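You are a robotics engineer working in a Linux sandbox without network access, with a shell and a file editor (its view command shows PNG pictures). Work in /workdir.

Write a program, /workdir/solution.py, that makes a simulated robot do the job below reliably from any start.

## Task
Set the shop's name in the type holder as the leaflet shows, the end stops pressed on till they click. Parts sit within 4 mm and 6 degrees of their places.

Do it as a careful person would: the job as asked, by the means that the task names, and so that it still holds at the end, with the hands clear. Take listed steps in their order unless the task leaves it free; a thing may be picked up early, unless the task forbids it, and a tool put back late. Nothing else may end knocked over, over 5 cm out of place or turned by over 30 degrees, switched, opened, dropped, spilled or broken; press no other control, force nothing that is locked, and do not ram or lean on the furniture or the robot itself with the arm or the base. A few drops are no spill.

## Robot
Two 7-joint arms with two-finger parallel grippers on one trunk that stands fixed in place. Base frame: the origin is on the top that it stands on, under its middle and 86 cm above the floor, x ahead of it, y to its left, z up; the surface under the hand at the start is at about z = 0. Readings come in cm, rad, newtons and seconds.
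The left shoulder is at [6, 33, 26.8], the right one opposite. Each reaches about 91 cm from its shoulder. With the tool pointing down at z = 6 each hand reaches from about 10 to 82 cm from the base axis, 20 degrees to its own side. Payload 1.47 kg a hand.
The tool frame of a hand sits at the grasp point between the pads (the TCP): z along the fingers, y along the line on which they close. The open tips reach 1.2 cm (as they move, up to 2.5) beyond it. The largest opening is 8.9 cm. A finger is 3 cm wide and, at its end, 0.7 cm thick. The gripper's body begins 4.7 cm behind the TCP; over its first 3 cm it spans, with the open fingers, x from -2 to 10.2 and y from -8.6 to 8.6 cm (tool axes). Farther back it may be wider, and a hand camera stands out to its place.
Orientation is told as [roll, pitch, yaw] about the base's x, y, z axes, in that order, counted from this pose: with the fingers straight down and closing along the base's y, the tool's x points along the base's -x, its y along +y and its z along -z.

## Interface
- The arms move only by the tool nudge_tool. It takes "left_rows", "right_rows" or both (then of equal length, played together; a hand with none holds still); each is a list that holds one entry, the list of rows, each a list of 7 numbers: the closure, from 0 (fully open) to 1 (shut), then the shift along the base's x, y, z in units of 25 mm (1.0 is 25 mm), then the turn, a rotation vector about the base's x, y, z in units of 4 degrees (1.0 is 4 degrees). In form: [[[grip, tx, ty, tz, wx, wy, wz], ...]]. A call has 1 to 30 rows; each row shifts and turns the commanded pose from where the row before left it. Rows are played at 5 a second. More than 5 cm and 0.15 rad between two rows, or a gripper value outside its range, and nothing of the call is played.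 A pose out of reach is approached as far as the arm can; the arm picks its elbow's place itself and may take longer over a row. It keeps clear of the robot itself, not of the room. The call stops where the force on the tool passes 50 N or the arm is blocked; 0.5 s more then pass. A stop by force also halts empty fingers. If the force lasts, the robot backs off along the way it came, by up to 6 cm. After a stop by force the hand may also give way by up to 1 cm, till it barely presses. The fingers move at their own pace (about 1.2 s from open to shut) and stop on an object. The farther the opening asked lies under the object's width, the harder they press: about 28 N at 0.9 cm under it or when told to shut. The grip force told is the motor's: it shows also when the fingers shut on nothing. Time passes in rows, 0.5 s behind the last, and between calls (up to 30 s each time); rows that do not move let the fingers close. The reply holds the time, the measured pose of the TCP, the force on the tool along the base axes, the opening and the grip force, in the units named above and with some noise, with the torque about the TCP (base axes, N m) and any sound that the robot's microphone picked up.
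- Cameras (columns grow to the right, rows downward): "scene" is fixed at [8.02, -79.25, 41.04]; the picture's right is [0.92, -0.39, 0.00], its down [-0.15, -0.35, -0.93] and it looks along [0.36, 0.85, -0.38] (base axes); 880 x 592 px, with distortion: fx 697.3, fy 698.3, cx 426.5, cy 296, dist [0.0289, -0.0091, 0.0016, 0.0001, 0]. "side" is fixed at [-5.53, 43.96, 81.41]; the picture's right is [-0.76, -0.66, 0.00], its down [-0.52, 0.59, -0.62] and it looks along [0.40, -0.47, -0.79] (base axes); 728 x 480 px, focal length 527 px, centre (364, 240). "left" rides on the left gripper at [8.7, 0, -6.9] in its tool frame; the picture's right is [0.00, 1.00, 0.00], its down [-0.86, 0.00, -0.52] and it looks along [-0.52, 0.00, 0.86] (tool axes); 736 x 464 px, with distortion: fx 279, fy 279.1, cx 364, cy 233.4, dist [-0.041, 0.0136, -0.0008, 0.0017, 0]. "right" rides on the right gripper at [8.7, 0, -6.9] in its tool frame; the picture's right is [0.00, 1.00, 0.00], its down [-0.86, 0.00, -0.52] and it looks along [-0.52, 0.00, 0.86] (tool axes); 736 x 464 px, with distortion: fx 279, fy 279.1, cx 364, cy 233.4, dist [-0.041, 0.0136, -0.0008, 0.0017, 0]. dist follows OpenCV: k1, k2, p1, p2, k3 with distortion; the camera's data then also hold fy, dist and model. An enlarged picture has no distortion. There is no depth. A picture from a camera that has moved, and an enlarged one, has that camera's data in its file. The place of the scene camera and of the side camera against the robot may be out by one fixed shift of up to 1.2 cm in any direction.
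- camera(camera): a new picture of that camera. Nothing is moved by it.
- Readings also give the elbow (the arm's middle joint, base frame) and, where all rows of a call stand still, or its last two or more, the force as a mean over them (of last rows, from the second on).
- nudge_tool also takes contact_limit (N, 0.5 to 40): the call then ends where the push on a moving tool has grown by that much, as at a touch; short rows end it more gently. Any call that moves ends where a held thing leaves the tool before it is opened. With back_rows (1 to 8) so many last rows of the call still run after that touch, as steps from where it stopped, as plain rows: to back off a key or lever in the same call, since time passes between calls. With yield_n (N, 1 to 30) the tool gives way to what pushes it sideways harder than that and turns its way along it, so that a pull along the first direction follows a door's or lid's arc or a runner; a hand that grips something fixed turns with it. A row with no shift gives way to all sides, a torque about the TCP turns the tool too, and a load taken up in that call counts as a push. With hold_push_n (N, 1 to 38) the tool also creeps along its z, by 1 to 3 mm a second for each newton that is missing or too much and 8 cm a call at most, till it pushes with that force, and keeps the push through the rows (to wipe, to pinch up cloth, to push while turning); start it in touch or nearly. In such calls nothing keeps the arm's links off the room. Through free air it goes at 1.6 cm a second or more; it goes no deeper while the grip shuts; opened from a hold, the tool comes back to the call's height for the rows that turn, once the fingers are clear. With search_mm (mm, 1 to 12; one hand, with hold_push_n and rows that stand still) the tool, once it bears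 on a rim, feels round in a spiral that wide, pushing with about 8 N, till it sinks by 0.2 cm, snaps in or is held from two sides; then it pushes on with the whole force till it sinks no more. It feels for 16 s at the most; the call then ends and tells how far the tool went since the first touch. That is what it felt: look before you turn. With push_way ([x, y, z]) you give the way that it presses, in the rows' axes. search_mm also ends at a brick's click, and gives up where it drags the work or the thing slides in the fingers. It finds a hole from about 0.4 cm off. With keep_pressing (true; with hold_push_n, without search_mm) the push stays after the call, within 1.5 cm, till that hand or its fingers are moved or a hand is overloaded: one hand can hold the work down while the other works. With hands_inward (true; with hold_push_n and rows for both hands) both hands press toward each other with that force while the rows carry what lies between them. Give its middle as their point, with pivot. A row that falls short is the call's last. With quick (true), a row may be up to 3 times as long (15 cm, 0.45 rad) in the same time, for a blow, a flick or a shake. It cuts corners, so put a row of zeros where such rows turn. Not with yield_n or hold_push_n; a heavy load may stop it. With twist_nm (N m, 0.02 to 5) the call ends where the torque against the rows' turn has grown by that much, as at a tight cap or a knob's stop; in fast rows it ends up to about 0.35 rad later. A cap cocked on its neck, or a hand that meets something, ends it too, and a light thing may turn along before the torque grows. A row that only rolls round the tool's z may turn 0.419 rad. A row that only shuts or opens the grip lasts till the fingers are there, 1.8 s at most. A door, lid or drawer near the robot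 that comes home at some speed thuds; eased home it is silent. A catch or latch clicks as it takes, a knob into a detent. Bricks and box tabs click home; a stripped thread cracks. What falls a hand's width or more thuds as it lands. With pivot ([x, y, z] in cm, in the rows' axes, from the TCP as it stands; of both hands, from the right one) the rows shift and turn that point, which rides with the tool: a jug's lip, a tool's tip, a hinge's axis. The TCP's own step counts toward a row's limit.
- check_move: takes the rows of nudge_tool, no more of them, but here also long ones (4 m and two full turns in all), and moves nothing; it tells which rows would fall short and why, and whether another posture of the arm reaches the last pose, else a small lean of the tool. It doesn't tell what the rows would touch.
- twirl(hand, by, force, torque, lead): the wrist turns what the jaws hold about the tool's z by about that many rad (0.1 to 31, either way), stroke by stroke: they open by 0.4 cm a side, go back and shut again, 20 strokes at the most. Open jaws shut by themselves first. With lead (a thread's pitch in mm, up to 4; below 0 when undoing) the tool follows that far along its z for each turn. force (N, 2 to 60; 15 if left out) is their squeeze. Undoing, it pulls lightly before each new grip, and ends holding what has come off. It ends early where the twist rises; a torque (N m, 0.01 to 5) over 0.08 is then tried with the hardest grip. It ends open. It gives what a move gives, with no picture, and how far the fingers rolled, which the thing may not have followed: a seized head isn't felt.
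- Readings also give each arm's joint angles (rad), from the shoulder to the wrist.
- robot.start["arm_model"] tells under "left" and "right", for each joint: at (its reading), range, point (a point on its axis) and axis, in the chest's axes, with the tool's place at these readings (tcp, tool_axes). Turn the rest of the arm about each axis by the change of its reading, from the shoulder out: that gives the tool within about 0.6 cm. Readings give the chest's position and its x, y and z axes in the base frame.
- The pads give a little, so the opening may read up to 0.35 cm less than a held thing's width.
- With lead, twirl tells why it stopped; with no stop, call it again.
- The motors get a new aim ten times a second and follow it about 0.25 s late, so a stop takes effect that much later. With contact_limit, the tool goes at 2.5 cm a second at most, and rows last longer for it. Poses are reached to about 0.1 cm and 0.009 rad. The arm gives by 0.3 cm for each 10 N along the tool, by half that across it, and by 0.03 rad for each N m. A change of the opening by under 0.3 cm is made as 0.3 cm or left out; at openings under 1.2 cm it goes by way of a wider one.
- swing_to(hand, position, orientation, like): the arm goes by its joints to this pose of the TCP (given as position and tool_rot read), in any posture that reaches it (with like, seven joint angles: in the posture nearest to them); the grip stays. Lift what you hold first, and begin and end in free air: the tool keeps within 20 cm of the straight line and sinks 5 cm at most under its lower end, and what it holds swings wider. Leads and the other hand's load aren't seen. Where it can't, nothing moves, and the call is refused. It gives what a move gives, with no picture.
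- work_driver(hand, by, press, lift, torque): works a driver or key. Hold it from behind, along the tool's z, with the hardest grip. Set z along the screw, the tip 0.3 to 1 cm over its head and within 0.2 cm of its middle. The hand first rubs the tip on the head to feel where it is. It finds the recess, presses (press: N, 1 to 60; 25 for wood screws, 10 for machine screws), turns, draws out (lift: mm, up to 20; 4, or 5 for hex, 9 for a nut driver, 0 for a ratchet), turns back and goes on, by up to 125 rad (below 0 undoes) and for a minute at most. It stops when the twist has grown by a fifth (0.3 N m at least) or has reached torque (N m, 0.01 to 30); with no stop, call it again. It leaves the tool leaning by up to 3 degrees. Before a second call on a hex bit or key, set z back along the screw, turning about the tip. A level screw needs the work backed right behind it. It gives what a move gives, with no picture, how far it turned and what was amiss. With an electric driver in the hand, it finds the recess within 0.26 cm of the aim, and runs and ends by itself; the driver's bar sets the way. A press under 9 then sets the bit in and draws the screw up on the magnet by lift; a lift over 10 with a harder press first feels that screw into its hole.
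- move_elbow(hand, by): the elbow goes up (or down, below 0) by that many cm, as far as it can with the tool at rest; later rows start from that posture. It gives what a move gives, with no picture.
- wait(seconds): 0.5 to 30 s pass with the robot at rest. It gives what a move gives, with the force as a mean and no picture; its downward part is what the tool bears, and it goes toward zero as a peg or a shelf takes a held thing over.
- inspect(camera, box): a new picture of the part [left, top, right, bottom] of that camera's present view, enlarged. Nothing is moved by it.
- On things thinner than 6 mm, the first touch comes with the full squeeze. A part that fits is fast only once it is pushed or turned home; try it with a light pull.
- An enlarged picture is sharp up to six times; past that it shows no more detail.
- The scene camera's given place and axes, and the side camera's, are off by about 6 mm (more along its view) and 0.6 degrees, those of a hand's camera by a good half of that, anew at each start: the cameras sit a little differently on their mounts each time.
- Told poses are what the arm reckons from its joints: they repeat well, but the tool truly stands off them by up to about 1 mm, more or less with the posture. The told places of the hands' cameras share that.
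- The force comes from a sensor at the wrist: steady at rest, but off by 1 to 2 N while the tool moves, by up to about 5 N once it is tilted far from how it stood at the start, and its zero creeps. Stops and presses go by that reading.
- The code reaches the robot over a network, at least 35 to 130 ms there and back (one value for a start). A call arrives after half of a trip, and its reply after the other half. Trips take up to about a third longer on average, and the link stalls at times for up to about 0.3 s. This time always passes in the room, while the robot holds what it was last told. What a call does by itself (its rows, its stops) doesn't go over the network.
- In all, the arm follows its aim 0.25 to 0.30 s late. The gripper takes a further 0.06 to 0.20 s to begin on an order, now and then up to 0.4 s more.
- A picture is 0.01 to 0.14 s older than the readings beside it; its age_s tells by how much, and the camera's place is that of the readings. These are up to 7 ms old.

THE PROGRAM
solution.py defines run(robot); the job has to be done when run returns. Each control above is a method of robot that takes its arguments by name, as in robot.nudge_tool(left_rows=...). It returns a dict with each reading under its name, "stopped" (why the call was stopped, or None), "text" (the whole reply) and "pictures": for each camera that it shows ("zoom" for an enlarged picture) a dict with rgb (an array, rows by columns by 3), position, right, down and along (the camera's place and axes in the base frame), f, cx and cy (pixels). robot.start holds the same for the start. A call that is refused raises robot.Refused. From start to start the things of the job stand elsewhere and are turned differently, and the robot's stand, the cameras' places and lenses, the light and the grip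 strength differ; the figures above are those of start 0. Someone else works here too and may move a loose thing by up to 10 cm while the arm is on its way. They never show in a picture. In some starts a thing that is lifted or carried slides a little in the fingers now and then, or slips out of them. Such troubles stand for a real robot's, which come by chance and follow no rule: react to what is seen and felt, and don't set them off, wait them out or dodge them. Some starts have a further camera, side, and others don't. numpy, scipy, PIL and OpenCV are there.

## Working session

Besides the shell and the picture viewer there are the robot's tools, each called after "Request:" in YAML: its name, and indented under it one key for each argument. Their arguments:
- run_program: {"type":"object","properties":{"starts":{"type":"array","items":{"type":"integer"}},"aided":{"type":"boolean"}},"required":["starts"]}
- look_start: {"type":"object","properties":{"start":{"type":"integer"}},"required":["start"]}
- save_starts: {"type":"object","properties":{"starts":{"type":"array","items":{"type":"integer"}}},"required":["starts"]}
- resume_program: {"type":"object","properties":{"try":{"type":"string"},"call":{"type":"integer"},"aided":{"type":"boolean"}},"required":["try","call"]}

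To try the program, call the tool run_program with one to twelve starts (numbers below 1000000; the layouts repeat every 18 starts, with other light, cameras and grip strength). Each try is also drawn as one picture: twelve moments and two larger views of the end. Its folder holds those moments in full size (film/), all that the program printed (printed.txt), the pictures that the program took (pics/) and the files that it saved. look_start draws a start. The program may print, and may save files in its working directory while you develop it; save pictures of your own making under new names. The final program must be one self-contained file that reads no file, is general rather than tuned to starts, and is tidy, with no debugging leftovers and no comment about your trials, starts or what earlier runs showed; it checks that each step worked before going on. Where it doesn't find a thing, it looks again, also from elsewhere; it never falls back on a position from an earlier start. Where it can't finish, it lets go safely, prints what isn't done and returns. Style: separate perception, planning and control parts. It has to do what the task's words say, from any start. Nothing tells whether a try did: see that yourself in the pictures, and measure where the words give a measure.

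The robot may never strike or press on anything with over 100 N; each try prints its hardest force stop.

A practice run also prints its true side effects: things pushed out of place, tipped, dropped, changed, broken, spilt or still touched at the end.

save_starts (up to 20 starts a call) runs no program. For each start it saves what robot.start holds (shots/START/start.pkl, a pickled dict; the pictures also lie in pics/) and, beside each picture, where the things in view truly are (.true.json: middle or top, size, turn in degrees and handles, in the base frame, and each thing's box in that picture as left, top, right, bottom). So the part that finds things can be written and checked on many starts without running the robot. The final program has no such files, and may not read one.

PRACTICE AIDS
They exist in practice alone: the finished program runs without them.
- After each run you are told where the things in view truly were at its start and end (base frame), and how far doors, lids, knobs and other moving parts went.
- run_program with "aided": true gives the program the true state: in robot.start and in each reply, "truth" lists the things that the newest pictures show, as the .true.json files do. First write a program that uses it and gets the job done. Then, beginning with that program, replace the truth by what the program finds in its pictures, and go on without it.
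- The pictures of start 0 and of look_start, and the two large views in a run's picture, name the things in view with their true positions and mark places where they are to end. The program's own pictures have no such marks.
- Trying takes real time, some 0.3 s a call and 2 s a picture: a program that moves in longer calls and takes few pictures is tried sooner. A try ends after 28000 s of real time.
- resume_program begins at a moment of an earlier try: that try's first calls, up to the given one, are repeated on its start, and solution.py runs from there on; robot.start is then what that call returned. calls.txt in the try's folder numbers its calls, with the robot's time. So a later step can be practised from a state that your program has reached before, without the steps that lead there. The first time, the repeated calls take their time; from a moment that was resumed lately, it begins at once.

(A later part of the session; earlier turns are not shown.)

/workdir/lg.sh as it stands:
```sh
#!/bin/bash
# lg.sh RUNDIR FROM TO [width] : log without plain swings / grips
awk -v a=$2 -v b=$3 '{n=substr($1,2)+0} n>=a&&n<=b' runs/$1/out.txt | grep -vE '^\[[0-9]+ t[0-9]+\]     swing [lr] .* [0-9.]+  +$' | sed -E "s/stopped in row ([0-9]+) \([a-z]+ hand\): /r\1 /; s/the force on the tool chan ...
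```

```bash
cd /workdir && cat src/q_handling.py src/r_job.py src/z_run.py
```

```text
# --------------------------------------------------------------------------
# Control: handling the pieces
# --------------------------------------------------------------------------

class Handling:
    """Carries out moves. While a piece is in a hand, held is its pose in that tool."""

    # How freely a piece may have shifted and turned: about the base's axes, or across, along and up the fingers' gap.
    ON_BENCH = (1, 1, 0.05, 0.02, 0.02, 0.3)
    SLIDING = (0.005, 0.1, 1, 0.005, 0.003, 0.005)
    SWIVELLING = (0.1, 0.1, 1, 0.005, 0.4, 0.005)

    def __init__(self, rig, bench, travel, scout):
        self.rig, self.bench, self.travel, self.scout = rig, bench, travel, scout
        self.hand = self.piece = self.held = None

    def carry_out(self, move):
        self._pick(move)
        if not self.travel.go(self.hand, move.put_posture, self.piece, self.held):
            raise Setback(f"no way was found for the {self.piece.name}")
        self._look_at_load()
        if move.slot is None:
            self._set_down(move.target)
        else:
            self._insert(move)

    def _pose(self):
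        return self.rig.tool(self.hand) @ self.held

    def _check_load(self):
        if not self.rig.holds(self.hand):
            raise Setback(f"the {self.piece.name} slipped out")

    def _bring(self, pose, stride, limit):
        """Moves the held piece to a pose; tells whether it touched something on the way."""
        stopped = self.rig.move(self.hand, pose @ self.held.inv(), stride, contact_limit=limit)
        self._check_load()
        return bool(stopped)

    def _pick(self, move):
        rig, hand, piece, grasp = self.rig, move.hand, move.piece, move.grasp
        rig.grip(hand, grasp.opening)
        if not self.travel.go(hand, move.pick_posture):
            piece.failed_picks.append(piece.pose @ grasp.pose)
            raise Setback(f"no way was found to the {piece.name}")
        seen = self.scout.refit(hand, piece, 0.4, [self.ON_BENCH], 0.55 if piece.failed_picks else 0.68)
        if seen is None:
            piece.failed_picks.append(piece.pose @ grasp.pose)
            self.scout.read(piece)
            raise Setback(f"the {piece.name} isn't where it was seen")
        piece.pose = seen
        tool = seen @ grasp.pose
        up = way_out(tool)
        blocked = (rig.move(hand, tool.shifted(3.0 * up), 0.5, contact_limit=6)
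                   or rig.move(hand, tool, 0.2, contact_limit=4))
        width = None
        if np.linalg.norm(rig.tool(hand).pos - tool.pos) < (0.2 if blocked else 0.3):
            self.held = grasp.pose.inv()
            self.held.pos[::2] = rig.tool(hand).into(seen.pos)[::2]
            rig.grip(hand, 0.0)
            width = rig.opening(hand) + PAD_GIVE if rig.holds(hand) else None
        fits = width is not None and abs(width - grip_width(piece.name, grasp.axis)) < (0.22 if move.slot else 0.35)
        if fits and not (move.slot and self._held_crosswise(piece, width)):
            self.hand, self.piece = hand, piece
            piece.moves += 1
            piece.failed_picks, piece.impasses = [], 0
            rig.shift(hand, HOVER * up, 0.8)
            self._check_load()
            return
        rig.grip(hand, grasp.opening)
        rig.shift(hand, HOVER * up, 0.8)
        if fits:
            piece.pose, piece.turned_by_touch = seen @ Pose(yaw(math.pi / 2)), True
            raise Setback(f"the {piece.name} stands a quarter turn from how it looked")
        piece.failed_picks.append(tool)
        self.scout.read(piece)
        raise Setback(f"the fingers didn't get round the {piece.name}")

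    @staticmethod
    def _held_crosswise(piece, width):
        """Whether the grip's width shows that a near-square piece is held by its narrower side."""
        return piece.name in (STOP, "O") and not piece.turned_by_touch and width < BODY_DEPTH - 0.05

    def _look_at_load(self):
        """Finds how the piece sits between the fingers."""
        tool, piece = self.rig.tool(self.hand), self.piece
        up, closing = way_out(tool), tool.rot[:, 1]
        piece.pose = self._pose()
        seen = self.scout.refit(self.hand, piece, 0.5, [self.SLIDING, self.SWIVELLING], 0.5,
                                np.column_stack([np.cross(closing, up), closing, up]))
        self._check_load()
        if seen is None:
            raise Setback(f"the {piece.name} sits askew in the fingers")
        self.held = tool.inv() @ seen

    def _let_go(self, room):
        rig, hand = self.rig, self.hand
        self.piece.pose = self._pose()
        rig.grip(hand, rig.opening(hand) + room)
        self.hand = self.piece = self.held = None
        rig.shift(hand, way_out(rig.tool(hand)) * HOVER, 0.8)

    def _set_down(self, target):
        piece = self.piece
        if not self._bring(target.shifted(1.5 * EZ), 0.5, 6):
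            self._bring(target.shifted(-0.6 * EZ), 0.12, 3)
        self._let_go(1.6)
        piece.pose = fallen_flat(piece.name, piece.pose)
        self.scout.read(piece)

    def _insert(self, move):
        bench, hand, piece, slot = self.bench, self.hand, self.piece, move.slot
        holder = self.scout.holder_from(hand, move.target.pos)
        target = holder @ bench.holder.inv() @ move.target
        along = holder.rot[:, 0]
        drop = least_drop(self.travel.space(hand, piece), move.target @ self.held.inv())
        if drop is None:
            raise Setback(f"the {piece.name} has slid too far in the fingers")
        gap = 0.0 if piece.name == STOP else min(0.3, bench.room_after(slot) / 2)
        entry = target.shifted(-gap * along)
        self._bring(entry.shifted(2.8 * EZ), 0.5, 6)
        if piece.name == STOP:
            self._press_on(target)
        else:
            self._bring(entry.shifted((drop or -0.25) * EZ), 0.13, 3)
            self._feel_in(move.target.pos[2] + (drop + RAIL_TOP - HOLDER_FLOOR) / 2 + 0.05)
            if gap > 0.12:
                self._close_up(target, along)
            self._let_go(RELEASE_ROOM)
        if piece.pose.pos[2] > move.target.pos[2] + 0.4 and bench.is_tight(slot):
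            self._press_top(hand, target.out(EZ * (piece.half[2] + RELIEF)), (6,))
        piece.slot, piece.pose = slot, move.target
        if not self.scout.sees_set(hand, piece, target):
            name, piece.slot = piece.name, None
            self.scout.read(piece)
            raise Setback(f"the {name} doesn't show in its place")

    def _feel_in(self, height):
        """Works the held piece down under this height where it has come to bear on a rail or a neighbour."""
        for reach in (2.5, 2, 4):
            if self._pose().pos[2] < height:
                return
            self.rig.press(self.hand, 5, search_mm=reach)
            self._check_load()
        if self._pose().pos[2] > height:
            raise Setback(f"the {self.piece.name} didn't go into the channel")

    def _close_up(self, target, along):
        """Slides the held piece along the channel against its neighbour, more firmly where it stops short."""
        self.rig.shift(self.hand, 0.1 * EZ)
        short = (target.pos - self._pose().pos) @ along
        for limit in (3, 6, 6):
            self._bring(self._pose().shifted((short + 0.5) * along), 0.08, limit)
            short = (target.pos - self._pose().pos) @ along
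            if short < 0.1:
                return

    def _press_on(self, target):
        """Feels the held stop onto its pin and presses it till it clicks."""
        rig, hand, piece, clicks = self.rig, self.hand, self.piece, self.rig.clicks
        if not self._bring(target.shifted(1.5 * EZ), 0.15, 3):
            self._bring(target, 0.05, 3)
        for reach in (3, 5):
            rig.press(hand, 9, search_mm=reach)
            self._check_load()
            if rig.clicks > clicks or self._pose().pos[2] < target.pos[2] + 0.55:
                break
        else:
            raise Setback("the end stop didn't find its pin")
        if rig.clicks == clicks:
            rig.press(hand, 16)
        self._let_go(RELEASE_ROOM)
        if rig.clicks == clicks:
            self._press_top(hand, self._stop_top(piece), (24, 31, 38, 38))
        if rig.clicks == clicks:
            self.scout.read(piece)
            raise Setback("the end stop didn't click")

    def press_again(self, place):
        """After a pop at this place: presses the end stop there home again, or takes it for loose."""
        rig, bench = self.rig, self.bench
        stops = [piece for piece in bench.placed() if piece.name == STOP and np.linalg.norm(piece.pose.pos - place) < 8]
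        for stop in stops:
            top, clicks = self._stop_top(stop), rig.clicks
            for hand, side in itertools.product(nearer_first(top), (0.0, math.pi)):
                if self.travel.reach(hand, Pose(upright_tool(heading(bench.holder) + side), top + 8 * EZ)):
                    self._press_top(hand, top, (16, 24, 31, 38, 38))
                    break
            if rig.clicks == clicks:
                stop.slot = None
                self.scout.read(stop)
                raise Setback("an end stop has come off")

    def _stop_top(self, stop):
        """Where the fingertips press on an end stop: in its middle, or farther out once there is type beside it."""
        holder = self.bench.holder
        outward = holder.rot[:, 0] * np.sign(holder.into(stop.pose.pos)[0])
        return stop.pose.pos + EZ * stop.half[2] + outward * any(piece.name != STOP for piece in self.bench.placed())

    def _press_top(self, hand, top, forces):
        """Presses on the top of a piece with the shut fingertips, with each force in turn till it clicks."""
        rig, clicks = self.rig, self.rig.clicks
        rig.grip(hand, 0.0)
        tool = Pose(levelled(rig.tool(hand).rot), top + EZ * finger_tip(0.0))
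        if not rig.move(hand, tool.shifted(1.5 * EZ), 0.5, contact_limit=6):
            rig.move(hand, tool.shifted(-0.8 * EZ), 0.12, contact_limit=3)
            for force in forces:
                if rig.clicks == clicks:
                    rig.press(hand, force)
        rig.move(hand, tool.shifted(4.0 * EZ), 0.8)
        rig.grip(hand, 3.0)

    def put_away(self):
        """After a setback: sets a piece that is still held down on a bare spot, or strikes off a lost one."""
        try:
            if self.piece is not None:
                self._carry_aside()
        finally:
            if self.piece is not None:
                self._give_up_load()

    def _carry_aside(self):
        rig, hand, piece = self.rig, self.hand, self.piece
        if self._pose().pos[2] < 7.0:
            rig.shift(hand, way_out(rig.tool(hand)) * (8.0 - self._pose().pos[2]), 0.8)
        if not rig.holds(hand):
            return
        planner = Planner(hand, self.travel.space(hand, piece), rig.joints(hand), self.bench, piece)
        rot = levelled(self._pose().rot)
        rest = Pose(rot, EZ * rest_height(piece.name, rot))
        for target, posture in planner.puts(rest, self.held.inv(), planner.near):
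            if self.travel.go(hand, posture, piece, self.held):
                self._set_down(target)
                return

    def _give_up_load(self):
        """Lowers whatever the hand still holds till it touches something, and opens the hand."""
        rig, hand = self.rig, self.hand
        self.bench.strike_off(self.piece)
        if rig.holds(hand):
            rig.shift(hand, -EZ * self._pose().pos[2], 0.2, contact_limit=3)
            self._let_go(RELEASE_ROOM)
        self.hand = self.piece = self.held = None
        rig.grip(hand, 3.0)


# --------------------------------------------------------------------------
# The job
# --------------------------------------------------------------------------

class Job:
    MOST_SETBACKS = 40
    MOST_SEARCHES = 4
    MOST_MOVES = 10
    MOST_IMPASSES = 6

    def __init__(self, robot):
        self.troubles = (Setback, robot.Refused, ValueError, cv2.error)
        self.rig = Rig(robot)
        self.bench = Bench()
        self.travel = Travel(self.rig, self.bench)
        self.scout = Scout(self.rig, self.bench, self.travel)
        self.handling = Handling(self.rig, self.bench, self.travel, self.scout)
        self.searches = 0
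        self.line_checked = False

    def run(self):
        for _ in range(self.MOST_SETBACKS):
            if self.succeeds(self.work):
                break
            self.succeeds(self.handling.put_away)
        for hand in HANDS:
            any(self.succeeds(self.travel.park, hand) for _ in range(2))
        missing = [slot.name for slot in self.bench.open_slots()]
        print("Not set: " + ", ".join(missing) + "." if missing else "The name is set and both end stops have clicked.")

    def succeeds(self, action, *arguments):
        try:
            action(*arguments)
        except self.troubles as trouble:
            print(f"Setback: {trouble}.")
            return False
        return True

    def work(self):
        """Carries on from wherever the job stands, till it is done or a piece can't be found."""
        self.prepare()
        while self.searches <= self.MOST_SEARCHES:
            if self.bench.in_doubt:
                self.scout.survey()
            elif self.rig.pops:
                self.handling.press_again(self.rig.pops.pop())
            elif self.bench.open_slots():
                self.step(self.bench.open_slots()[0])
            elif not self.line_checked:
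                self.line_checked = True
                self.scout.check_line()
            else:
                return

    def prepare(self):
        """Brings both arms to their rests and calibrates their cameras, once."""
        rig, bench = self.rig, self.bench
        bench.leaflet = bench.leaflet or find_leaflet(list(rig.first_views.values()))
        for hand in sorted(HANDS, key=lambda hand: -SIDE[hand] * rig.tool(hand).pos[1]):
            if hand not in self.travel.rest:
                self.travel.park(hand)
        for hand in HANDS:
            if hand not in self.scout.calibrated:
                self.scout.calibrate(hand)

    def step(self, slot):
        """One look or one move toward filling a slot."""
        piece = self.choose(slot)
        if piece is None:
            self.searches += 1
            if self.searches <= self.MOST_SEARCHES:
                self.scout.survey(far_out=True, afresh=self.searches % 2 == 0)
        elif not piece.sure and piece.readings < 2 + piece.moves + piece.face_up:
            self.scout.read(piece)
        elif move := best_move(self.planners(piece), slot):
            self.handling.carry_out(move)
            self.searches = 0 if move.slot else self.searches
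        else:
            piece.impasses += 1
            self.scout.read(piece)
            raise Setback(f"no way was found to take the {slot.name}")

    def choose(self, slot):
        """A piece that lies on the holder, or else the handiest with this slot's name.

        After a vain search, one whose face hasn't been seen will do.
        """
        loose = [piece for piece in self.bench.loose()
                 if piece.name and piece.moves < self.MOST_MOVES and piece.impasses < self.MOST_IMPASSES]
        named = ([piece for piece in loose if self.bench.over_holder(piece.pose.pos)]
                 or [piece for piece in loose if piece.name == slot.name])
        if named:
            return max(named, key=lambda piece: (piece.sure, -len(piece.failed_picks) - piece.impasses, piece.face_up,
                                                 piece.moves, piece.pose.rot[2, 2]))
        unsure = [piece for piece in loose if not (piece.sure or piece.face_up) and piece.dark == (slot.name == STOP)]
        return min(unsure if self.searches > 1 else [], key=lambda piece: abs(WIDTHS[piece.name] - WIDTHS[slot.name]),
                   default=None)

    def planners(self, piece):
        """The hand on the piece's side comes first, but they take turns where picks keep failing."""
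        hands = nearer_first(piece.pose.pos)[::-1 if len(piece.failed_picks) % 4 > 1 else 1]
        return [Planner(hand, self.travel.space(hand, piece), self.rig.joints(hand), self.bench, piece)
                for hand in hands]


def run(robot):
    Job(robot).run()
```

```bash
cd /workdir && ./lg.sh 031_start146 372 470 220 | head -150; cat src/m_rig.py
```

```text
[372] nudge l [25.38 1.54 9.72] F [ 0.2 0.4 -0.5] op 3.0 0.0 
[372] SURVEY {}
[373] nudge l [25.38 1.54 9.71] F [ 0.1 0.3 -0.4] op 8.88 0.0 
[382] nudge r [ 33.06 -51.99 24. ] F [ 0.3 0.2 -0.1] op 8.88 0.2 
[396] READ False None False [ 14. -40.29 2.1 ] yaw 0.0 tilt 0.0 
[400] READ False None False [ 28.49 -26.54 1.1 ] yaw 0.0 tilt 0.0 
[409] reading 4 end stop share 0.53 margin 1.6 False [24.89 1.01 3.04] yaw -133.8 tilt 13.5 
[411] reading 5 end stop share 0.99 margin 9.5 True [24.73 0.97 3.42] yaw -134.0 tilt 0.6 
[411] READ True end stop True [24.73 0.97 3.2 ] yaw -134.0 tilt 0.0 
[411] SURVEYED ['A', 'O', 'L', 'N', 'R', 'R', 'T', 'V', 'E', 'diamond', 'end stop'] 2 628 top [28.0, 3.5, 11.6, 3.0, 4.0]
[411] MOVE end stop left [24.73 0.97 3.2 ] up [-0. 0. 1.] -> slot [24.79 1.11 3.2 ] ax1 op3.3 cost 3.9 tilt 8/8 cpu 53
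[412] nudge l [23.75 1.01 15.49] F [-0.1 0.2 -0.5] op 3.28 0.0 
[414] refit end stop True share [0.74] moved [ 0.06 -0. 0. ] [0.03 0.03 0.49] [24.79 0.97 3.2 ] yaw -133.5 tilt 0.0 
[415] nudge l {cl: 6} [25.25 1.52 8.93] F [0. 0.3 0. ] op 3.28 0.0 
[416] nudge l {cl: 4} [25.25 1.48 5.86] F [ 0.1 0.4 -0.2] op 3.28 0.0 
[417] nudge l [25.24 1.49 5.87] F [-0.2 0.6 0.1] op 2.08 27.7 
[418] nudge l [25.3 1.47 11.42] F [-0.2 0.2 -0.8] op 2.08 28.2 
[420] refit held end stop True share [0.85 1. ] moved [-0. -0. 0.05] [ 0.02 0.02 -0. ] [24.77 1.16 8.81] yaw -134.3 tilt 0.2 
[421] holder share 0.75
[421] holder here True [ 0. -0.01 0. ] 0.35
[421] drop 0.0
[422] nudge l {cl: 6} [25.26 1.6 8.59] F [ 0.2 0.3 -0.9] op 2.08 27.7 
[422] piece in holder [ 8.44 -0. 2.78]
[423] nudge l {cl: 3} [25.21 1.64 7.34] F [ 0.1 0.3 -0.7] op 2.08 27.6 
[423] piece in holder [8.43 0.07 1.53]
[424] nudge l {cl: 3} [25.23 1.55 5.88] F [-0.7 -0.3 0.4] op 2.08 27.9 r30 TOUCH
[424] piece in holder [ 8.37 -0.01 0.08]
[425] nudge l {push: 9, s: 3} [25.13 1.5 5.88] F [0.1 0.8 1.1] op 2.08 27.9 r6 it sank and bears again, or is held from two sides
[425] piece in holder [ 8.3 -0. 0.07]
[426] nudge l {push: 16} [25.17 1.45 5.86] F [-1.8 5.4 14.8] op 2.08 27.8 
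[427] nudge l [25.16 1.47 5.87] F [-0.1 0.4 -0.1] op 2.68 0.1 
[428] nudge l [25.11 1.45 10.83] F [ 0. 0.3 -0.2] op 2.68 0.0 
[429] nudge l [25.12 1.45 10.82] F [ 0. 0.4 -0.2] op 0.0 22.5 
[430] nudge l {cl: 6} [25.38 1.79 8.19] F [-0.1 0.3 -0.3] op 0.0 22.5 
[431] nudge l {cl: 3} [25.41 1.71 6.79] F [-0.3 0.3 0.2] op 0.0 22.9 r16 TOUCH
[432] nudge l {push: 24} [25.46 1.72 6.65] F [-5.8 10. 23.5] op 0.0 22.1 snap 
[433] nudge l [25.33 1.65 9.87] F [-0.2 0.2 -0.3] op 0.0 23.2 
[434] nudge l [25.33 1.69 9.77] F [-0.2 0.2 -0.4] op 3.0 0.2 
[435] shows end stop True 0.00 
[435] MOVE O left [14.72 7.23 1.06] up [-0. -1. 0.] -> stage [34. 8. 1.32] ax0 op3.1 cost 1.6 tilt 15/58 cpu 54
[436] nudge l [25.33 1.69 9.77] F [-0.2 0. -0.4] op 3.0 0.0 
[438] refit O True share [1.] moved [-0.1 -0.12 0.02] [ 0.08 -0.25 0.22] [14.62 7.1 1.08] yaw 178.5 tilt 90.1 
[439] nudge l {cl: 6} [14.57 5.9 6.34] F [ 0. 0.4 -0.2] op 3.0 0.2 
[440] nudge l {cl: 4} [14.58 5.91 3.25] F [0. 0.5 0. ] op 3.0 0.0 
[441] nudge l [14.58 5.92 3.3 ] F [0.2 0.2 0.1] op 1.96 28.2 
[442] nudge l [14.59 5.88 8.87] F [ 0.2 0.5 -1.1] op 1.96 27.6 
[445] refit held O True share [1. 1.] moved [ 0. 0.04 -0.02] [-0. -0.03 -0. ] [33.96 8.02 6.78] yaw 150.0 tilt 17.2 
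[446] nudge l {cl: 6} [34.87 9.47 4.55] F [-0.6 0.1 -1. ] op 1.96 28.0 
[446] piece in holder [19.78 -1.78 -0.5 ]
[447] nudge l {cl: 3} [34.91 9.45 3.19] F [-0.4 0.2 -0.1] op 1.96 28.0 r14 TOUCH
[447] piece in holder [19.8 -1.82 -1.86]
[448] nudge l [34.9 9.45 3.18] F [-0.8 0. -0.1] op 3.56 0.1 
[449] nudge l [34.84 9.49 8.75] F [-0.7 0.2 -0.4] op 3.56 0.0 
[450] nudge l [34.85 9.49 8.74] F [-0.6 0.2 -0.5] op 8.88 0.0 
[456] reading 3 O share 0.84 margin 7.7 True [34.08 8.1 1.17] yaw -30.0 tilt 0.1 
[456] READ True O True [34.08 8.1 1.05] yaw -30.0 tilt 0.0 
[456] MOVE O left [34.08 8.1 1.05] up [-0. 0. 1.] -> slot [22.54 -1.2 3.25] ax1 op3.3 cost 0.8 tilt 0/0 cpu 56
[457] nudge l [33.1 12.76 12.17] F [-0.1 0.1 -0.2] op 3.28 0.0 
[459] refit O True share [0.94] moved [-0.02 -0.02 0.01] [-0.2 -0.04 -0.56] [34.06 8.08 1.06] yaw -30.6 tilt 0.2 
[460] nudge l {cl: 6} [34.82 7.66 6.56] F [-0.1 0.2 -0.1] op 3.28 0.0 
[461] nudge l {cl: 4} [34.84 7.67 3.51] F [-0.2 0.5 -0.2] op 3.28 0.0 
[462] nudge l [34.85 7.66 3.52] F [ 0. 0.3 -0.1] op 2.12 27.3 
[463] nudge l [34.79 7.69 9.09] F [-0.1 0.3 -1.2] op 2.12 27.4 
[465] refit held O True share [0.9 1. ] moved [-0. 0.01 0.01] [ 0.01 0. -0.01] [22.52 -1.16 8.76] yaw -134.1 tilt 0.2 
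[466] holder share 1.00
[466] holder here True [ 0. -0.01 0. ] 0.27
[466] drop 0.0
[467] nudge l {cl: 6} [21.66 -2.05 8.42] F [ 0.1 0.3 -1. ] op 2.12 28.0 
[467] piece in holder [4.88 0.06 2.73]
[468] nudge l {cl: 3} [21.69 -2.11 5.72] F [-0.3 0.3 0.1] op 2.12 27.9 r24 TOUCH
[468] piece in holder [ 4.86 -0. 0.03]
[469] nudge l [21.68 -2.09 5.81] F [-0.1 0.3 -1. ] op 2.12 27.9 
[470] nudge l {cl: 3} [21.83 -1.94 5.83] F [-0.4 -0.6 -0.8] op 2.12 28.1 r6 TOUCH
[470] piece in holder [5.08 0.02 0.14]


# --------------------------------------------------------------------------
# Control: the robot's controls in terms of poses
# --------------------------------------------------------------------------

class Setback(Exception):
    """A step didn't go as planned; the job looks again and carries on."""


class Rig:
    def __init__(self, robot):
        self.robot = robot
        self.state = robot.start
        chest = np.array(self.state["chest position"])
        self.arms = {hand: Arm(self.state["arm_model"][hand], chest) for hand in HANDS}
        self.aim = {hand: self.tool(hand) for hand in HANDS}
        self.closure = dict.fromkeys(HANDS, 0.0)
        self.mount_error = {hand: Pose() for hand in HANDS}
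        self.wood = {hand: wood_tint(View(self.state["pictures"][hand])) for hand in HANDS}
        self.first_views = {hand: self._view(hand, self.state["pictures"][hand]) for hand in HANDS}
        self.clicks = 0
        self.pops = []

    def tool(self, hand):
        rot = Rotation.from_euler("xyz", self.state[hand + "_tool_rot"]).as_matrix() @ TOOL_DOWN
        return Pose(rot, self.state[hand + "_position"])

    def joints(self, hand):
        return np.array(self.state[hand + "_joint angles"])

    def opening(self, hand):
        return self.state[hand + "_opening"]

    def holds(self, hand):
        return self.state[hand + "_gripper_force"] > 5.0 and self.opening(hand) > 0.8

    def stopped(self):
        return self.state["stopped"]

    def stands_in(self, hand, posture):
        arm = self.arms[hand]
        near = np.linalg.norm(arm.tool(posture).pos - self.tool(hand).pos) < 1.0
        return near and arm.alike(self.joints(hand), posture)

    def _call(self, control, **arguments):
        reply = getattr(self.robot, control)(**arguments)
        self.state = {**self.state, **reply}
        return reply

    def swing(self, hand, posture):
        """A straight joint move; tells whether the robot took it on."""
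        tool = self.arms[hand].tool(posture)
        angles = Rotation.from_matrix(tool.rot @ TOOL_DOWN).as_euler("xyz")
        try:
            self._call("swing_to", hand=hand, position=tool.pos.tolist(), orientation=angles.tolist(),
                       like=posture.tolist())
        except self.robot.Refused:
            return False
        self.aim[hand] = self.tool(hand) if self.stopped() else tool
        return True

    def rows(self, hand, goal, stride):
        step = self.aim[hand].step_to(goal)
        count = min(30, int(max(np.linalg.norm(step[:3]) / stride, np.linalg.norm(step[3:]) / 0.1)) + 1)
        return [[self.closure[hand], *(step[:3] / 2.5 / count), *(np.degrees(step[3:]) / 4 / count)]] * count

    def play(self, hand, rows, goal=None, **options):
        """Plays rows that lead to the goal; returns why they were stopped, if they were.

        Clicks are counted, and for each pop of a part that comes off the hand's place is noted.
        """
        reply = self._call("nudge_tool", **{hand + "_rows": [np.array(rows, float).tolist()]}, **options)
        stopped, heard = reply["stopped"], str(reply.get("heard"))
        self.clicks += "snap" in heard or "click" in heard
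        self.pops += [self.tool(hand).pos] * ("pop" in heard)
        reached = goal is not None and not stopped and np.linalg.norm(self.tool(hand).pos - goal.pos) < 0.3
        self.aim[hand] = goal if reached else self.tool(hand)
        return stopped

    def move(self, hand, goal, stride=1.5, **options):
        return self.play(hand, self.rows(hand, goal, stride), goal, **options)

    def shift(self, hand, step, stride=1.5, **options):
        return self.move(hand, self.aim[hand].shifted(step), stride, **options)

    def press(self, hand, force, **options):
        """Presses straight down with this force."""
        still = [[self.closure[hand], 0, 0, 0, 0, 0, 0]] * 6
        return self.play(hand, still, hold_push_n=force, push_way=[0, 0, -1], **options)

    def grip(self, hand, opening):
        closure = float(np.clip(1 - opening / FULL_OPENING, 0, 1))
        if closure != self.closure[hand]:
            self.closure[hand] = closure
            self.play(hand, [[closure, 0, 0, 0, 0, 0, 0]] * 2, self.aim[hand])

    def _view(self, hand, picture):
        """A hand camera's picture, with the parts of the robot that may hide things in it."""
        centres, halves = hand_boxes(self.opening(hand))
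        fingers = Boxes([(self.tool(hand) @ Pose(pos=centre), half + 0.12)
                         for centre, half in zip(centres[2:], halves[2:])])
        links = [spheres(MAST_CAPSULES)]
        for owner, arm in self.arms.items():
            balls = np.c_[arm.ball_centres(self.joints(owner))[0], arm.balls[:, 3] + 0.5]
            links.append(balls[arm.ball_links < (6 if owner == hand else 8)])
        links.append(np.c_[self.tool(OTHER[hand]).out([(0, y, -2) for y in (-4, 0, 4)]), np.full(3, 5.0)])
        return View(picture, self.mount_error[hand], self.wood[hand], fingers, np.vstack(links))

    def picture(self, hand):
        return self._view(hand, self._call("camera", camera=hand)["pictures"][hand])

    def enlarged(self, hand, box):
        reply = self._call("inspect", camera=hand, box=[int(round(v)) for v in box])
        return self._view(hand, reply["pictures"]["zoom"])

    def close_up(self, hand, point, radius):
        """An enlarged picture of the ball round this point."""
        lens = self.first_views[hand]
        local = (self.tool(hand) @ CAMERA_MOUNT @ self.mount_error[hand]).into(point)
        size = np.array([lens.width, lens.height], float)
        half = size / 2 * np.clip(2 * radius * lens.focal[0] / local[2] / lens.height, 1 / 6, 1)
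        middle = np.clip(lens.pixels(local), half, size - half)
        return self.enlarged(hand, [*(middle - half), *(middle + half)])
```

```bash
cd /workdir && cat lg.sh && ./lg.sh 031_start146 252 254 400; ./lg.sh 031_start146 333 341 400; grep -n "pop" runs/031_start146/out.txt | head; cat exp/dev.py | head -80
```

```text
#!/bin/bash
# lg.sh RUNDIR FROM TO [width] : log without plain swings / grips
awk -v a=$2 -v b=$3 '{n=substr($1,2)+0} n>=a&&n<=b' runs/$1/out.txt | grep -vE '^\[[0-9]+ t[0-9]+\]     swing [lr] .* [0-9.]+  +$' | sed -E "s/stopped in row ([0-9]+) \([a-z]+ hand\): /r\1 /; s/the force on the tool changed.*/TOUCH/; s/; the commanded pose.*//; s/'contact_limit'/cl/; s/'hold_push_n'/push/; s/'search_mm'/s/; s/ t[0-9]+\]/]/; s/  +/ /g; s/truth (letter )?//; s/ type err/ e/" | cut -c1-${4:-170}
[252] nudge r {cl: 3} [24.8 1.13 6.82] F [-0.1 -0.4 0.7] op 0.0 21.9 r15 TOUCH
[253] nudge r {push: 24} [24.85 1.21 6.72] F [ 0.2 -0.3 0.2] op 0.0 22.5 r3 the force on the tool passed its limit at 50 N (the readings are from after the stop)
[254] nudge r [24.83 1.15 10.75] F [-0.3 -0.3 0.2] op 0.0 22.2 
[333] nudge l {cl: 3} [22.82 -1.11 5.59] F [-0.1 0.2 0.3] op 2.08 28.2 r24 TOUCH
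[333] piece in holder [ 6.57 -0.1 0.01]
[334] nudge l [22.82 -1.13 5.64] F [ 0.2 0.4 -0.8] op 2.08 28.2 
[335] nudge l {cl: 3} [22.92 -1.06 5.65] F [-0.6 -0.3 -0.2] op 2.08 27.5 r6 TOUCH
[335] piece in holder [ 6.67 -0.13 0.07]
[336] nudge l {cl: 6} [22.92 -1.05 5.64] F [-0.6 -0.6 -0.6] op 2.08 27.5 r6 TOUCH
[336] piece in holder [ 6.68 -0.13 0.06]
[337] nudge l {cl: 6} [22.93 -1.01 5.62] F [ 0.1 0.1 -0.6] op 2.08 27.2 r7 TOUCH
[337] piece in holder [ 6.72 -0.11 0.04]
[338] nudge l [22.92 -1.03 5.63] F [ 0.1 0.2 -0.3] op 2.68 0.1 snap 
[339] nudge l [22.87 -0.95 11.22] F [ 0.1 0.2 -0.4] op 2.68 0.0 
[340] shows diamond True 0.88 
324:[337 t646]     nudge l {'contact_limit': 6} [22.93 -1.01  5.62] F [ 0.1  0.1 -0.6] op 2.08 27.2 stopped in row 7 (left hand): the force on the tool changed by as much as was asked; the commanded pose now lies on the row's line, as far along as the tool got pop 
359:[371 t712]     nudge l  [25.36  1.52  9.73] F [ 0.1  0.6 -0.4] op 0.0 16.5 stopped in row 6 (left hand): the held thing left the tool; the commanded pose is now the measured one pop 


# ---------------- development wrapper (never part of the final program) ----------------
import pickle, time, traceback, re
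np.set_printoptions(precision=2,suppress=True,linewidth=200)
_print=print
class Dev: rig=None; n=0; pic=0; truth={}; job=None; last=None
def print(*a,**k):
    with open('out.txt','a') as f: _print('[%d t%.0f]'%(Dev.n,Dev.rig.state['t'] if Dev.rig else 0),*a,**k,file=f)
    if a and isinstance(a[0],str) and a[0].startswith(('Setback','Not set','The name')): _print(*a)
def dev_wrap(cls,name,after=None,before=None):
    old=getattr(cls,name)
    def new(self,*a,**k):
        if before: before(self,*a,**k)
        r=old(self,*a,**k)
        if after: after(self,r,*a,**k)
        return r
    setattr(cls,name,new)
def dev_call(self,r,control,**k):
    Dev.n+=1
    for t in r.get('truth') or []: Dev.truth[(t['name'],tuple(t['centre']))]=t
    if control in('camera','inspect'): Dev.last=r.get('truth'); Dev.pic=Dev.n; return
    h=k.get('hand') or ('left' if 'left_rows' in k else 'right')
    opts={a:b for a,b in k.items() if a in('contact_limit','hold_push_n','search_mm')}
    extra=[l for l in r['text'].split('\n') if not re.match(r'(t|left_|right_|chest)[\w ]*:',l) and l.strip()] if 'search_mm' in k else ''
    tl=self.tool(h)
    print('   ',control[:5],h[0],opts or '',tl.pos,'F',np.array(r[h+'_wrist_force']),'op',r[h+'_opening'],r[h+'_gripper_force'],r['stopped'] or '',r.get('heard') or '',extra or '')
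dev_wrap(Rig,'_call',dev_call,lambda self,*a,**k:setattr(Dev,'rig',self))
def dev_truth(pos):
    if not Dev.last: return ''
    t=min(Dev.last,key=lambda t:np.linalg.norm(t['centre']-pos))
    return '| truth %s err %s yaw %s tilt %s'%(t['name'],pos-t['centre'],t['yaw'],t['tilt'])
def dev_pose(p,name): return '%s yaw %.1f tilt %.1f %s'%(p.pos,math.degrees(heading(p)),math.degrees(math.acos(max(-1,min(1,p.rot[2,2])))),dev_truth(p.out(EZ*(0 if name==STOP else .1))))
dev_wrap(Reading,'__init__',lambda s,r,sights,*a:print('  reading',len(sights),s.name,'share %.2f margin %.1f'%(s.share,s.margin),s.sure,dev_pose(s.pose,s.name)))
dev_wrap(Scout,'read',lambda s,r,p:print('READ',p in s.bench.pieces,p.name,p.sure,'IN SLOT' if p.slot else '',dev_pose(p.pose,p.name)))
dev_wrap(Scout,'calibrate',lambda s,r,h:print('CALIB',h,s.rig.mount_error[h].pos,turn_vector(s.rig.mount_error[h].rot)*1000))
dev_wrap(Scout,'survey',lambda s,r,**k:print('SURVEYED',[p.name+'?'*(not p.sure) for p in s.bench.loose()],len(s.bench.trays),len(s.bench.bare_spots),'top',[round(float(s.bench.top.depth(np.array(p,float))),1) for p in((30,0),(30,50),(30,-50),(55,0),(0,0))]),lambda s,**k:print('SURVEY',k))
dev_wrap(Scout,'_locate_holder',lambda s,r,h:print('HOLDER',s.bench.holder and (s.bench.holder.pos,math.degrees(heading(s.bench.holder)))))
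dev_wrap(Scout,'holder_from',lambda s,r,h,p:print('  holder here',r is not s.bench.holder,r.into(p)-s.bench.holder.into(p),'%.2f'%math.degrees(heading(r)-heading(s.bench.holder))))
_track=track_piece
Dev.tracks=[]
def track_piece(sight,pose,name,slack,freedom,axes):
    r=_track(sight,pose,name,slack,freedom,axes); Dev.tracks.append((sight,pose,axes,r)); return r
def dev_refit(s,r,h,p,*a,**k):
    T,Dev.tracks=Dev.tracks,[]
    if not T: print('  refit',p.name,'no hull'); return
    sight,pose,axes,_=T[0]; v=sight.view; q=r or T[-1][3][0]; share=max(t[3][1] for t in T); half=p.half
    print('  refit','held' if len(T)>1 else '',p.name,r is not None,'share',np.array([t[3][1] for t in T]),'moved',(q.pos-pose.pos)@axes,np.degrees(turn_vector(q.rot@pose.rot.T))@axes,dev_pose(q,p.name))
    if len(T)>1: pickle.dump(dict(jpg=cv2.imencode('.png',v.rgb)[1],view={k:x for k,x in v.__dict__.items() if k in('wood','focal','centre','dist','links')},cam=(v.pose.rot,v.pose.pos),fingers=v.fingers.__dict__,pose=(pose.rot,pose.pos),axes=axes,name=p.name,truth=Dev.last),open('held_%04d.pkl'%Dev.n,'wb'))
    im=np.ascontiguousarray(v.rgb[:,:,::-1]); pts,_,seen=piece_edges(sight,q,half,p.name)
    for x in v.project(q.out(pts*(half-BEVEL)))[seen]: cv2.circle(im,tuple(int(round(c)) for c in np.clip(x,-999,999)),1,(0,0,255),-1)
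    cv2.putText(im,'%d %s %.2f'%(Dev.n,p.name,share),(140,30),0,.9,(255,255,0),2); cv2.imwrite('fit_%04d.jpg'%Dev.n,im[:,130:610])
dev_wrap(Scout,'refit',dev_refit)
_fme=fit_mount_error
def fit_mount_error(v,o):
    r=_fme(v,o); print('  calib share %.2f'%r[1],r[0].pos,turn_vector(r[0].rot)*1000); return r
def dev_move(s,m):
    a,c=m.piece.pose@m.grasp.pose,m.target@m.grasp.pose
    print('MOVE',m.piece.name,m.hand,m.piece.pose.pos,'up',m.piece.pose.rot[2],'->','slot' if m.slot else 'stage',m.target.pos,'ax%d op%.1f cost %.1f tilt %.0f/%.0f'%(m.grasp.axis,m.grasp.opening,m.grasp.cost,np.degrees(np.arccos(min(1,-a.rot[2,2]))),np.degrees(np.arccos(min(1,-c.rot[2,2])))),'cpu %.0f'%time.process_time())
dev_wrap(Handling,'carry_out',None,dev_move)
def dev_load(s,r,*a,**k):
    if s.piece is not None and s.bench.holder is not None:
        p=s.bench.holder.inv()@s._pose()
        if abs(p.pos[1])<2 and p.pos[2]<6: print('      piece in holder',p.pos-EZ*(HOLDER_FLOOR+s.piece.half[2]))
dev_wrap(Handling,'_check_load',dev_load)
_least=least_drop
def least_drop(*a):
    r=_least(*a); print('  drop',r); return r
dev_wrap(Space,'route',lambda s,r,*a,**k:r is None and print('   no route'))
dev_wrap(Rig,'swing',lambda s,r,h,q:s.stands_in(h,q) or print('   swing','astray' if r else 'refused',q,s.joints(h)))
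_fh=fit_holder
def fit_holder(*a,**k):
    r=_fh(*a,**k); print('  holder share %.2f'%r[1]); return r
_lv=label_votes
def label_votes(*a,**k):
    r=_lv(*a,**k); print('  label votes %.2f'%r); return r
_sp=shows_piece
def shows_piece(sight,pose,name):
    r=_sp(sight,pose,name); v=sight.view
    m=face_patch(sight,pose,body_half(STOP)[2],sight.colours.brass|sight.colours.wood,(0.8,0.8),0.1).mean() if name==STOP else letter_match(sight,pose,name,0.24)
```

```bash
cd /workdir && ls runs | tail -20; ls runs/031_start146 | head -20; sed -n 250,256p runs/031_start146/calls.txt; sed -n 332,342p runs/031_start146/calls.txt; grep -c "" runs/031_start146/calls.txt; grep -l "passed its limit" runs/*/out.txt
```

```text
025_start133
026_start114
026_start115
026_start128
026_start133
027_start114
028_start6
029_start146
029_start147
029_start148
029_start150
029_start152
029_start168
030_start6
031_start146
031_start148
031_start150
031_start168
031_start186
031_start204
calls.txt
film
film.png
fit_0137.jpg
fit_0143.jpg
fit_0159.jpg
fit_0212.jpg
fit_0219.jpg
fit_0235.jpg
fit_0241.jpg
fit_0261.jpg
fit_0269.jpg
fit_0285.jpg
fit_0291.jpg
fit_0304.jpg
fit_0310.jpg
fit_0324.jpg
fit_0330.jpg
fit_0367.jpg
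fit_0414.jpg
250 476.4 s nudge_tool
251 478.2 s nudge_tool
252 481.8 s nudge_tool
253 483.0 s nudge_tool
254 484.9 s nudge_tool
255 486.5 s nudge_tool
256 486.6 s inspect
332 633.8 s nudge_tool
333 639.2 s nudge_tool
334 640.1 s nudge_tool
335 642.0 s nudge_tool
336 643.7 s nudge_tool
337 645.6 s nudge_tool
338 647.1 s nudge_tool
339 649.1 s nudge_tool
340 649.2 s inspect
341 653.5 s swing_to
342 655.2 s nudge_tool
727
runs/021_start8/out.txt
runs/031_start146/out.txt
```

```bash
cd /workdir && grep -n "passed its limit" -B3 -A2 runs/021_start8/out.txt runs/031_start146/out.txt | cut -c1-420; echo; grep -n " pop" runs/0[12]*/out.txt runs/03*/out.txt | sed -E 's/stopped in row.*(got|one)//' | cut -c1-200
```

```text
runs/021_start8/out.txt-177-[200 t388]   drop 0.0
runs/021_start8/out.txt-178-[201 t391]     nudge r {'contact_limit': 6} [14.38 -1.5   8.6 ] F [ 0.2  0.3 -0.8] op 2.08 27.9   
runs/021_start8/out.txt-179-[201 t391]       piece in holder [8.39 0.04 2.8 ]
runs/021_start8/out.txt:180:[202 t394]     nudge r {'contact_limit': 3} [14.38 -1.47  6.83] F [ 0.2  0.5 -0.3] op 2.08 28.0 stopped in row 15 (right hand): the force on the tool passed its limit at 50 N (the readings are from after the stop); the commanded pose is now the measured one  
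runs/021_start8/out.txt-181-[202 t394]       piece in holder [8.38 0.01 1.03]
runs/021_start8/out.txt-182-[203 t401]     nudge r {'hold_push_n': 9, 'search_mm': 3} [14.32 -1.87  5.86] F [ 0.2 -0.1  0.9] op 2.08 28.7 stopped in row 6 (right hand): it sank and bears again, or is held from two sides; the commanded pose is now the measured one  ["right joints allow a turn about the tool's z of: [2.793, -4.189]", 'stops so far: 1, the hardest at 50 N', 'stopped in row 6 (right hand): it sank and be
--
runs/031_start146/out.txt-223-[250 t476]     nudge r  [24.57  1.04 10.94] F [ 0.1 -0.4  0.1] op 0.0 23.0   
runs/031_start146/out.txt-224-[251 t478]     nudge r {'contact_limit': 6} [24.8   1.19  8.23] F [ 0.2 -0.4  0.2] op 0.0 22.9   
runs/031_start146/out.txt-225-[252 t482]     nudge r {'contact_limit': 3} [24.8   1.13  6.82] F [-0.1 -0.4  0.7] op 0.0 21.9 stopped in row 15 (right hand): the force on the tool changed by as much as was asked; the commanded pose now lies on the row's line, as far along as the tool got  
runs/031_start146/out.txt:226:[253 t483]     nudge r {'hold_push_n': 24} [24.85  1.21  6.72] F [ 0.2 -0.3  0.2] op 0.0 22.5 stopped in row 3 (right hand): the force on the tool passed its limit at 50 N (the readings are from after the stop); the commanded pose is now the measured one snap 
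runs/031_start146/out.txt-227-[254 t485]     nudge r  [24.83  1.15 10.75] F [-0.3 -0.3  0.2] op 0.0 22.2   
runs/031_start146/out.txt-228-[255 t486]     nudge r  [24.75  1.22 10.72] F [ 0.2  0.  -0.1] op 3.0 0.0   

runs/021_start15/out.txt:451:[407 t824]     nudge r {'hold_push_n': 5, 'search_mm': 2.5} [24.62 -4.76  6.13] F [1.4 3.2 4.2] op 2.08 28.0  pop ["right joints allow a turn about the tool's z of: [3.491
runs/031_start146/out.txt:324:[337 t646]     nudge l {'contact_limit': 6} [22.93 -1.01  5.62] F [ 0.1  0.1 -0.6] op 2.08 27.2  pop 
runs/031_start146/out.txt:359:[371 t712]     nudge l  [25.36  1.52  9.73] F [ 0.1  0.6 -0.4] op 0.0 16.5  pop 
```

```bash
cd /workdir && grep -h "snap" runs/0[12]*/out.txt runs/03*/out.txt | grep -oE "\{[^}]*\}" | sort | uniq -c; grep -h "hold_push_n': 24" runs/0[12]*/out.txt runs/03*/out.txt | cut -c1-170 | tail -60
```

```text
     18 {'hold_push_n': 16}
     55 {'hold_push_n': 24}
     11 {'hold_push_n': 31}
     13 {'hold_push_n': 9, 'search_mm': 3}
[167 t311]     nudge l {'hold_push_n': 24} [33.33  5.4   6.7 ] F [-6.4  6.5 21.2] op 0.0 22.1  snap 
[288 t569]     nudge r {'hold_push_n': 24} [16.38  2.78  6.65] F [ -3.5 -11.6  24. ] op 0.0 22.4  snap 
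[151 t283]     nudge l {'hold_push_n': 24} [31.34 -7.84  6.66] F [-7.1 10.3 24.5] op 0.0 21.9  snap 
[175 t330]     nudge l {'hold_push_n': 24} [15.15 -3.47  6.74] F [-2.2  8.1 24.5] op 0.0 22.2   
[205 t388]     nudge l {'hold_push_n': 24} [20.86 -8.64  6.62] F [-3.8 11.6 22.7] op 0.0 21.9  snap 
[159 t291]     nudge l {'hold_push_n': 24} [ 25.3  -18.49   6.65] F [-3.3 11.8 24.7] op 0.0 22.2  snap 
[184 t346]     nudge r {'hold_push_n': 24} [ 42.26 -16.07   6.7 ] F [-13.2  -4.2  24.8] op 0.0 21.2  snap 
[189 t350]     nudge l {'hold_push_n': 24} [36.43  0.18  6.55] F [-8.8  9.  25.7] op 0.0 22.1  snap 
[266 t491]     nudge r {'hold_push_n': 24} [21.78 -7.97  6.64] F [-7.  -7.1 25.2] op 0.0 22.1  snap 
[145 t284]     nudge l {'hold_push_n': 24} [31.31 -6.4   6.77] F [-5.5  9.6 23.6] op 0.0 22.3  snap 
[188 t354]     nudge l {'hold_push_n': 24} [ 31.93 -14.18   6.71] F [-4.6 11.  24.5] op 0.0 22.3  snap 
[180 t318]     nudge l {'hold_push_n': 24} [32.78  2.54  6.66] F [-7.6  8.8 25. ] op 0.0 22.2  snap 
[204 t366]     nudge r {'hold_push_n': 24} [ 37.51 -13.87   6.66] F [-8.8 -6.3 23.8] op 0.0 21.9  snap 
[148 t280]     nudge l {'hold_push_n': 24} [23.29 -1.32  6.65] F [-5.8 10.1 24.2] op 0.0 22.8  snap 
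[174 t336]     nudge r {'hold_push_n': 24} [37.99  7.09  6.7 ] F [-6.2 -7.9 23.3] op 0.0 21.9   
[156 t298]     nudge r {'hold_push_n': 24} [17.8   8.25  6.66] F [ -4.4 -10.3  24. ] op 0.0 22.1  snap 
[207 t404]     nudge l {'hold_push_n': 24} [25.95 -6.74  6.63] F [-5.6 10.5 23. ] op 0.0 21.8  snap 
[195 t374]     nudge r {'hold_push_n': 24} [32.7   7.13  6.63] F [ -7.5 -11.4  24.1] op 0.0 22.3  snap 
[315 t632]     nudge l {'hold_push_n': 24} [30.52  3.23  6.64] F [-5.   7.6 24.4] op 0.0 21.3   
[180 t351]     nudge r {'hold_push_n': 24} [38.23 -1.73  6.68] F [-8.  -7.  23.9] op 0.0 22.1   
[155 t278]     nudge l {'hold_push_n': 24} [34.49 -9.12  6.64] F [-6.9  9.7 22.7] op 0.0 22.3  snap 
[182 t337]     nudge r {'hold_push_n': 24} [23.19  3.78  6.65] F [-5.  -9.4 23.6] op 0.0 21.7  snap 
[176 t346]     nudge r {'hold_push_n': 24} [24.82  1.01  6.67] F [-4.9 -9.4 23.8] op 0.0 22.0  snap 
[228 t444]     nudge l {'hold_push_n': 24} [ 12.85 -11.31   6.64] F [-2. 12. 25.] op 0.0 21.8  snap 
[170 t320]     nudge r {'hold_push_n': 24} [ 19.26 -12.58   6.66] F [-6.7 -9.7 23.6] op 0.0 22.6  snap 
[195 t376]     nudge l {'hold_push_n': 24} [36.13 -9.76  6.71] F [-6.8  8.8 24.3] op 0.0 21.7   
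[251 t490]     nudge l {'hold_push_n': 24} [14.34 -1.86  6.61] F [-1.3  9.6 23.7] op 0.0 22.1  snap 
[302 t590]     nudge l {'hold_push_n': 24} [30.76  3.14  6.61] F [-7.1  6.5 23.7] op 0.0 21.7  snap 
[182 t340]     nudge l {'hold_push_n': 24} [36.62  0.15  6.63] F [-8.4  7.  23.7] op 0.0 21.7  snap 
[259 t481]     nudge r {'hold_push_n': 24} [22.01 -7.92  6.63] F [-5.3 -7.4 22.6] op 0.0 21.8  snap 
[163 t297]     nudge l {'hold_push_n': 24} [34.47 -9.12  6.63] F [-7.6 10.6 22.9] op 0.0 22.1  snap 
[190 t351]     nudge r {'hold_push_n': 24} [23.05  3.75  6.66] F [-5.  -8.4 25.2] op 0.0 22.3  snap 
[176 t348]     nudge r {'hold_push_n': 24} [24.86  0.97  6.67] F [ -5.2 -10.2  25.7] op 0.0 21.6  snap 
[226 t445]     nudge l {'hold_push_n': 24} [ 12.93 -11.26   6.65] F [-2.3 10.8 24.2] op 0.0 22.2  snap 
[227 t427]     nudge l {'hold_push_n': 24} [ 19.37 -12.73   6.62] F [-3.4 11.2 24.2] op 0.0 22.3  snap 
[375 t732]     nudge l {'hold_push_n': 24} [36.02 -9.72  6.64] F [-8.5 10.6 24.1] op 0.0 22.2  snap 
[229 t442]     nudge l {'hold_push_n': 24} [14.51 -1.73  6.62] F [-3.1  9.9 23.1] op 0.0 22.0  snap 
[276 t539]     nudge l {'hold_push_n': 24} [30.64  3.23  6.61] F [-7.6  8.2 24.8] op 0.0 21.9  snap 
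[259 t487]     nudge r {'hold_push_n': 24} [21.75 -8.08  6.65] F [-4.4 -7.6 24.6] op 0.0 21.9  snap 
[172 t320]     nudge l {'hold_push_n': 24} [36.69 -2.47  6.75] F [-6.1  8.9 24.6] op 0.0 22.4   
[154 t289]     nudge l {'hold_push_n': 24} [ 25.37 -18.39   6.7 ] F [-4.5 11.6 24.3] op 0.0 22.3  snap 
[175 t323]     nudge r {'hold_push_n': 24} [24.75  0.95  6.63] F [-4.8 -9.9 23.6] op 0.0 22.2  snap 
[227 t429]     nudge l {'hold_push_n': 24} [ 12.75 -11.05   6.69] F [-0.2  9.4 22.3] op 0.0 21.7  snap 
[195 t347]     nudge r {'hold_push_n': 24} [ 25.55 -18.39   6.64] F [-9.5 -7.  25. ] op 0.0 22.0  snap 
[220 t403]     nudge l {'hold_push_n': 24} [ 42.08 -16.19   6.61] F [-7.5 11.9 24.3] op 0.0 22.2  snap 
[175 t343]     nudge r {'hold_push_n': 24} [24.73  1.15  6.7 ] F [ -5.1 -11.1  24.5] op 0.0 22.1  snap 
[166 t320]     nudge r {'hold_push_n': 24} [ 19.43 -12.67   6.65] F [-5.9 -9.2 24.1] op 0.0 21.7  snap 
[191 t376]     nudge l {'hold_push_n': 24} [36.12 -9.81  6.71] F [-7.  10.  24.2] op 0.0 22.0  snap 
[161 t294]     nudge l {'hold_push_n': 24} [33.23  5.37  6.65] F [-7.2  7.4 22.7] op 0.0 22.1  snap 
[220 t420]     nudge l {'hold_push_n': 24} [20.8  -8.77  6.65] F [-3.  10.3 22.2] op 0.0 22.4  snap 
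[165 t307]     nudge r {'hold_push_n': 24} [14.47 -1.74  6.64] F [-1.8 -9.9 24.6] op 0.0 22.3  snap 
[218 t407]     nudge l {'hold_push_n': 24} [20.88 -8.78  6.63] F [-4.6  9.9 24.7] op 0.0 22.2  snap 
[253 t483]     nudge r {'hold_push_n': 24} [24.85  1.21  6.72] F [ 0.2 -0.3  0.2] op 0.0 22.5 stopped in row 3 (right hand): the force on the tool passed its limit at 50 
[346 t665]     nudge l {'hold_push_n': 24} [25.5   1.81  6.63] F [-5.4  9.8 23.2] op 0.0 22.5   
[432 t839]     nudge l {'hold_push_n': 24} [25.46  1.72  6.65] F [-5.8 10.  23.5] op 0.0 22.1  snap 
[163 t298]     nudge l {'hold_push_n': 24} [33.23  5.26  6.68] F [-7.6  8.2 25.1] op 0.0 21.5  snap 
[211 t404]     nudge r {'hold_push_n': 24} [16.47  2.88  6.66] F [-1.4 -8.2 22.2] op 0.0 22.1  snap 
[230 t438]     nudge l {'hold_push_n': 24} [20.8  -8.76  6.73] F [-2.4 10.1 23.8] op 0.0 22.9   
[283 t523]     nudge l {'hold_push_n': 24} [20.85 -8.83  6.62] F [-5.4 10.4 24.8] op 0.0 21.8  snap 
[212 t389]     nudge l {'hold_push_n': 24} [20.88 -8.72  6.68] F [-4.6 10.8 23. ] op 0.0 22.4  snap 
```

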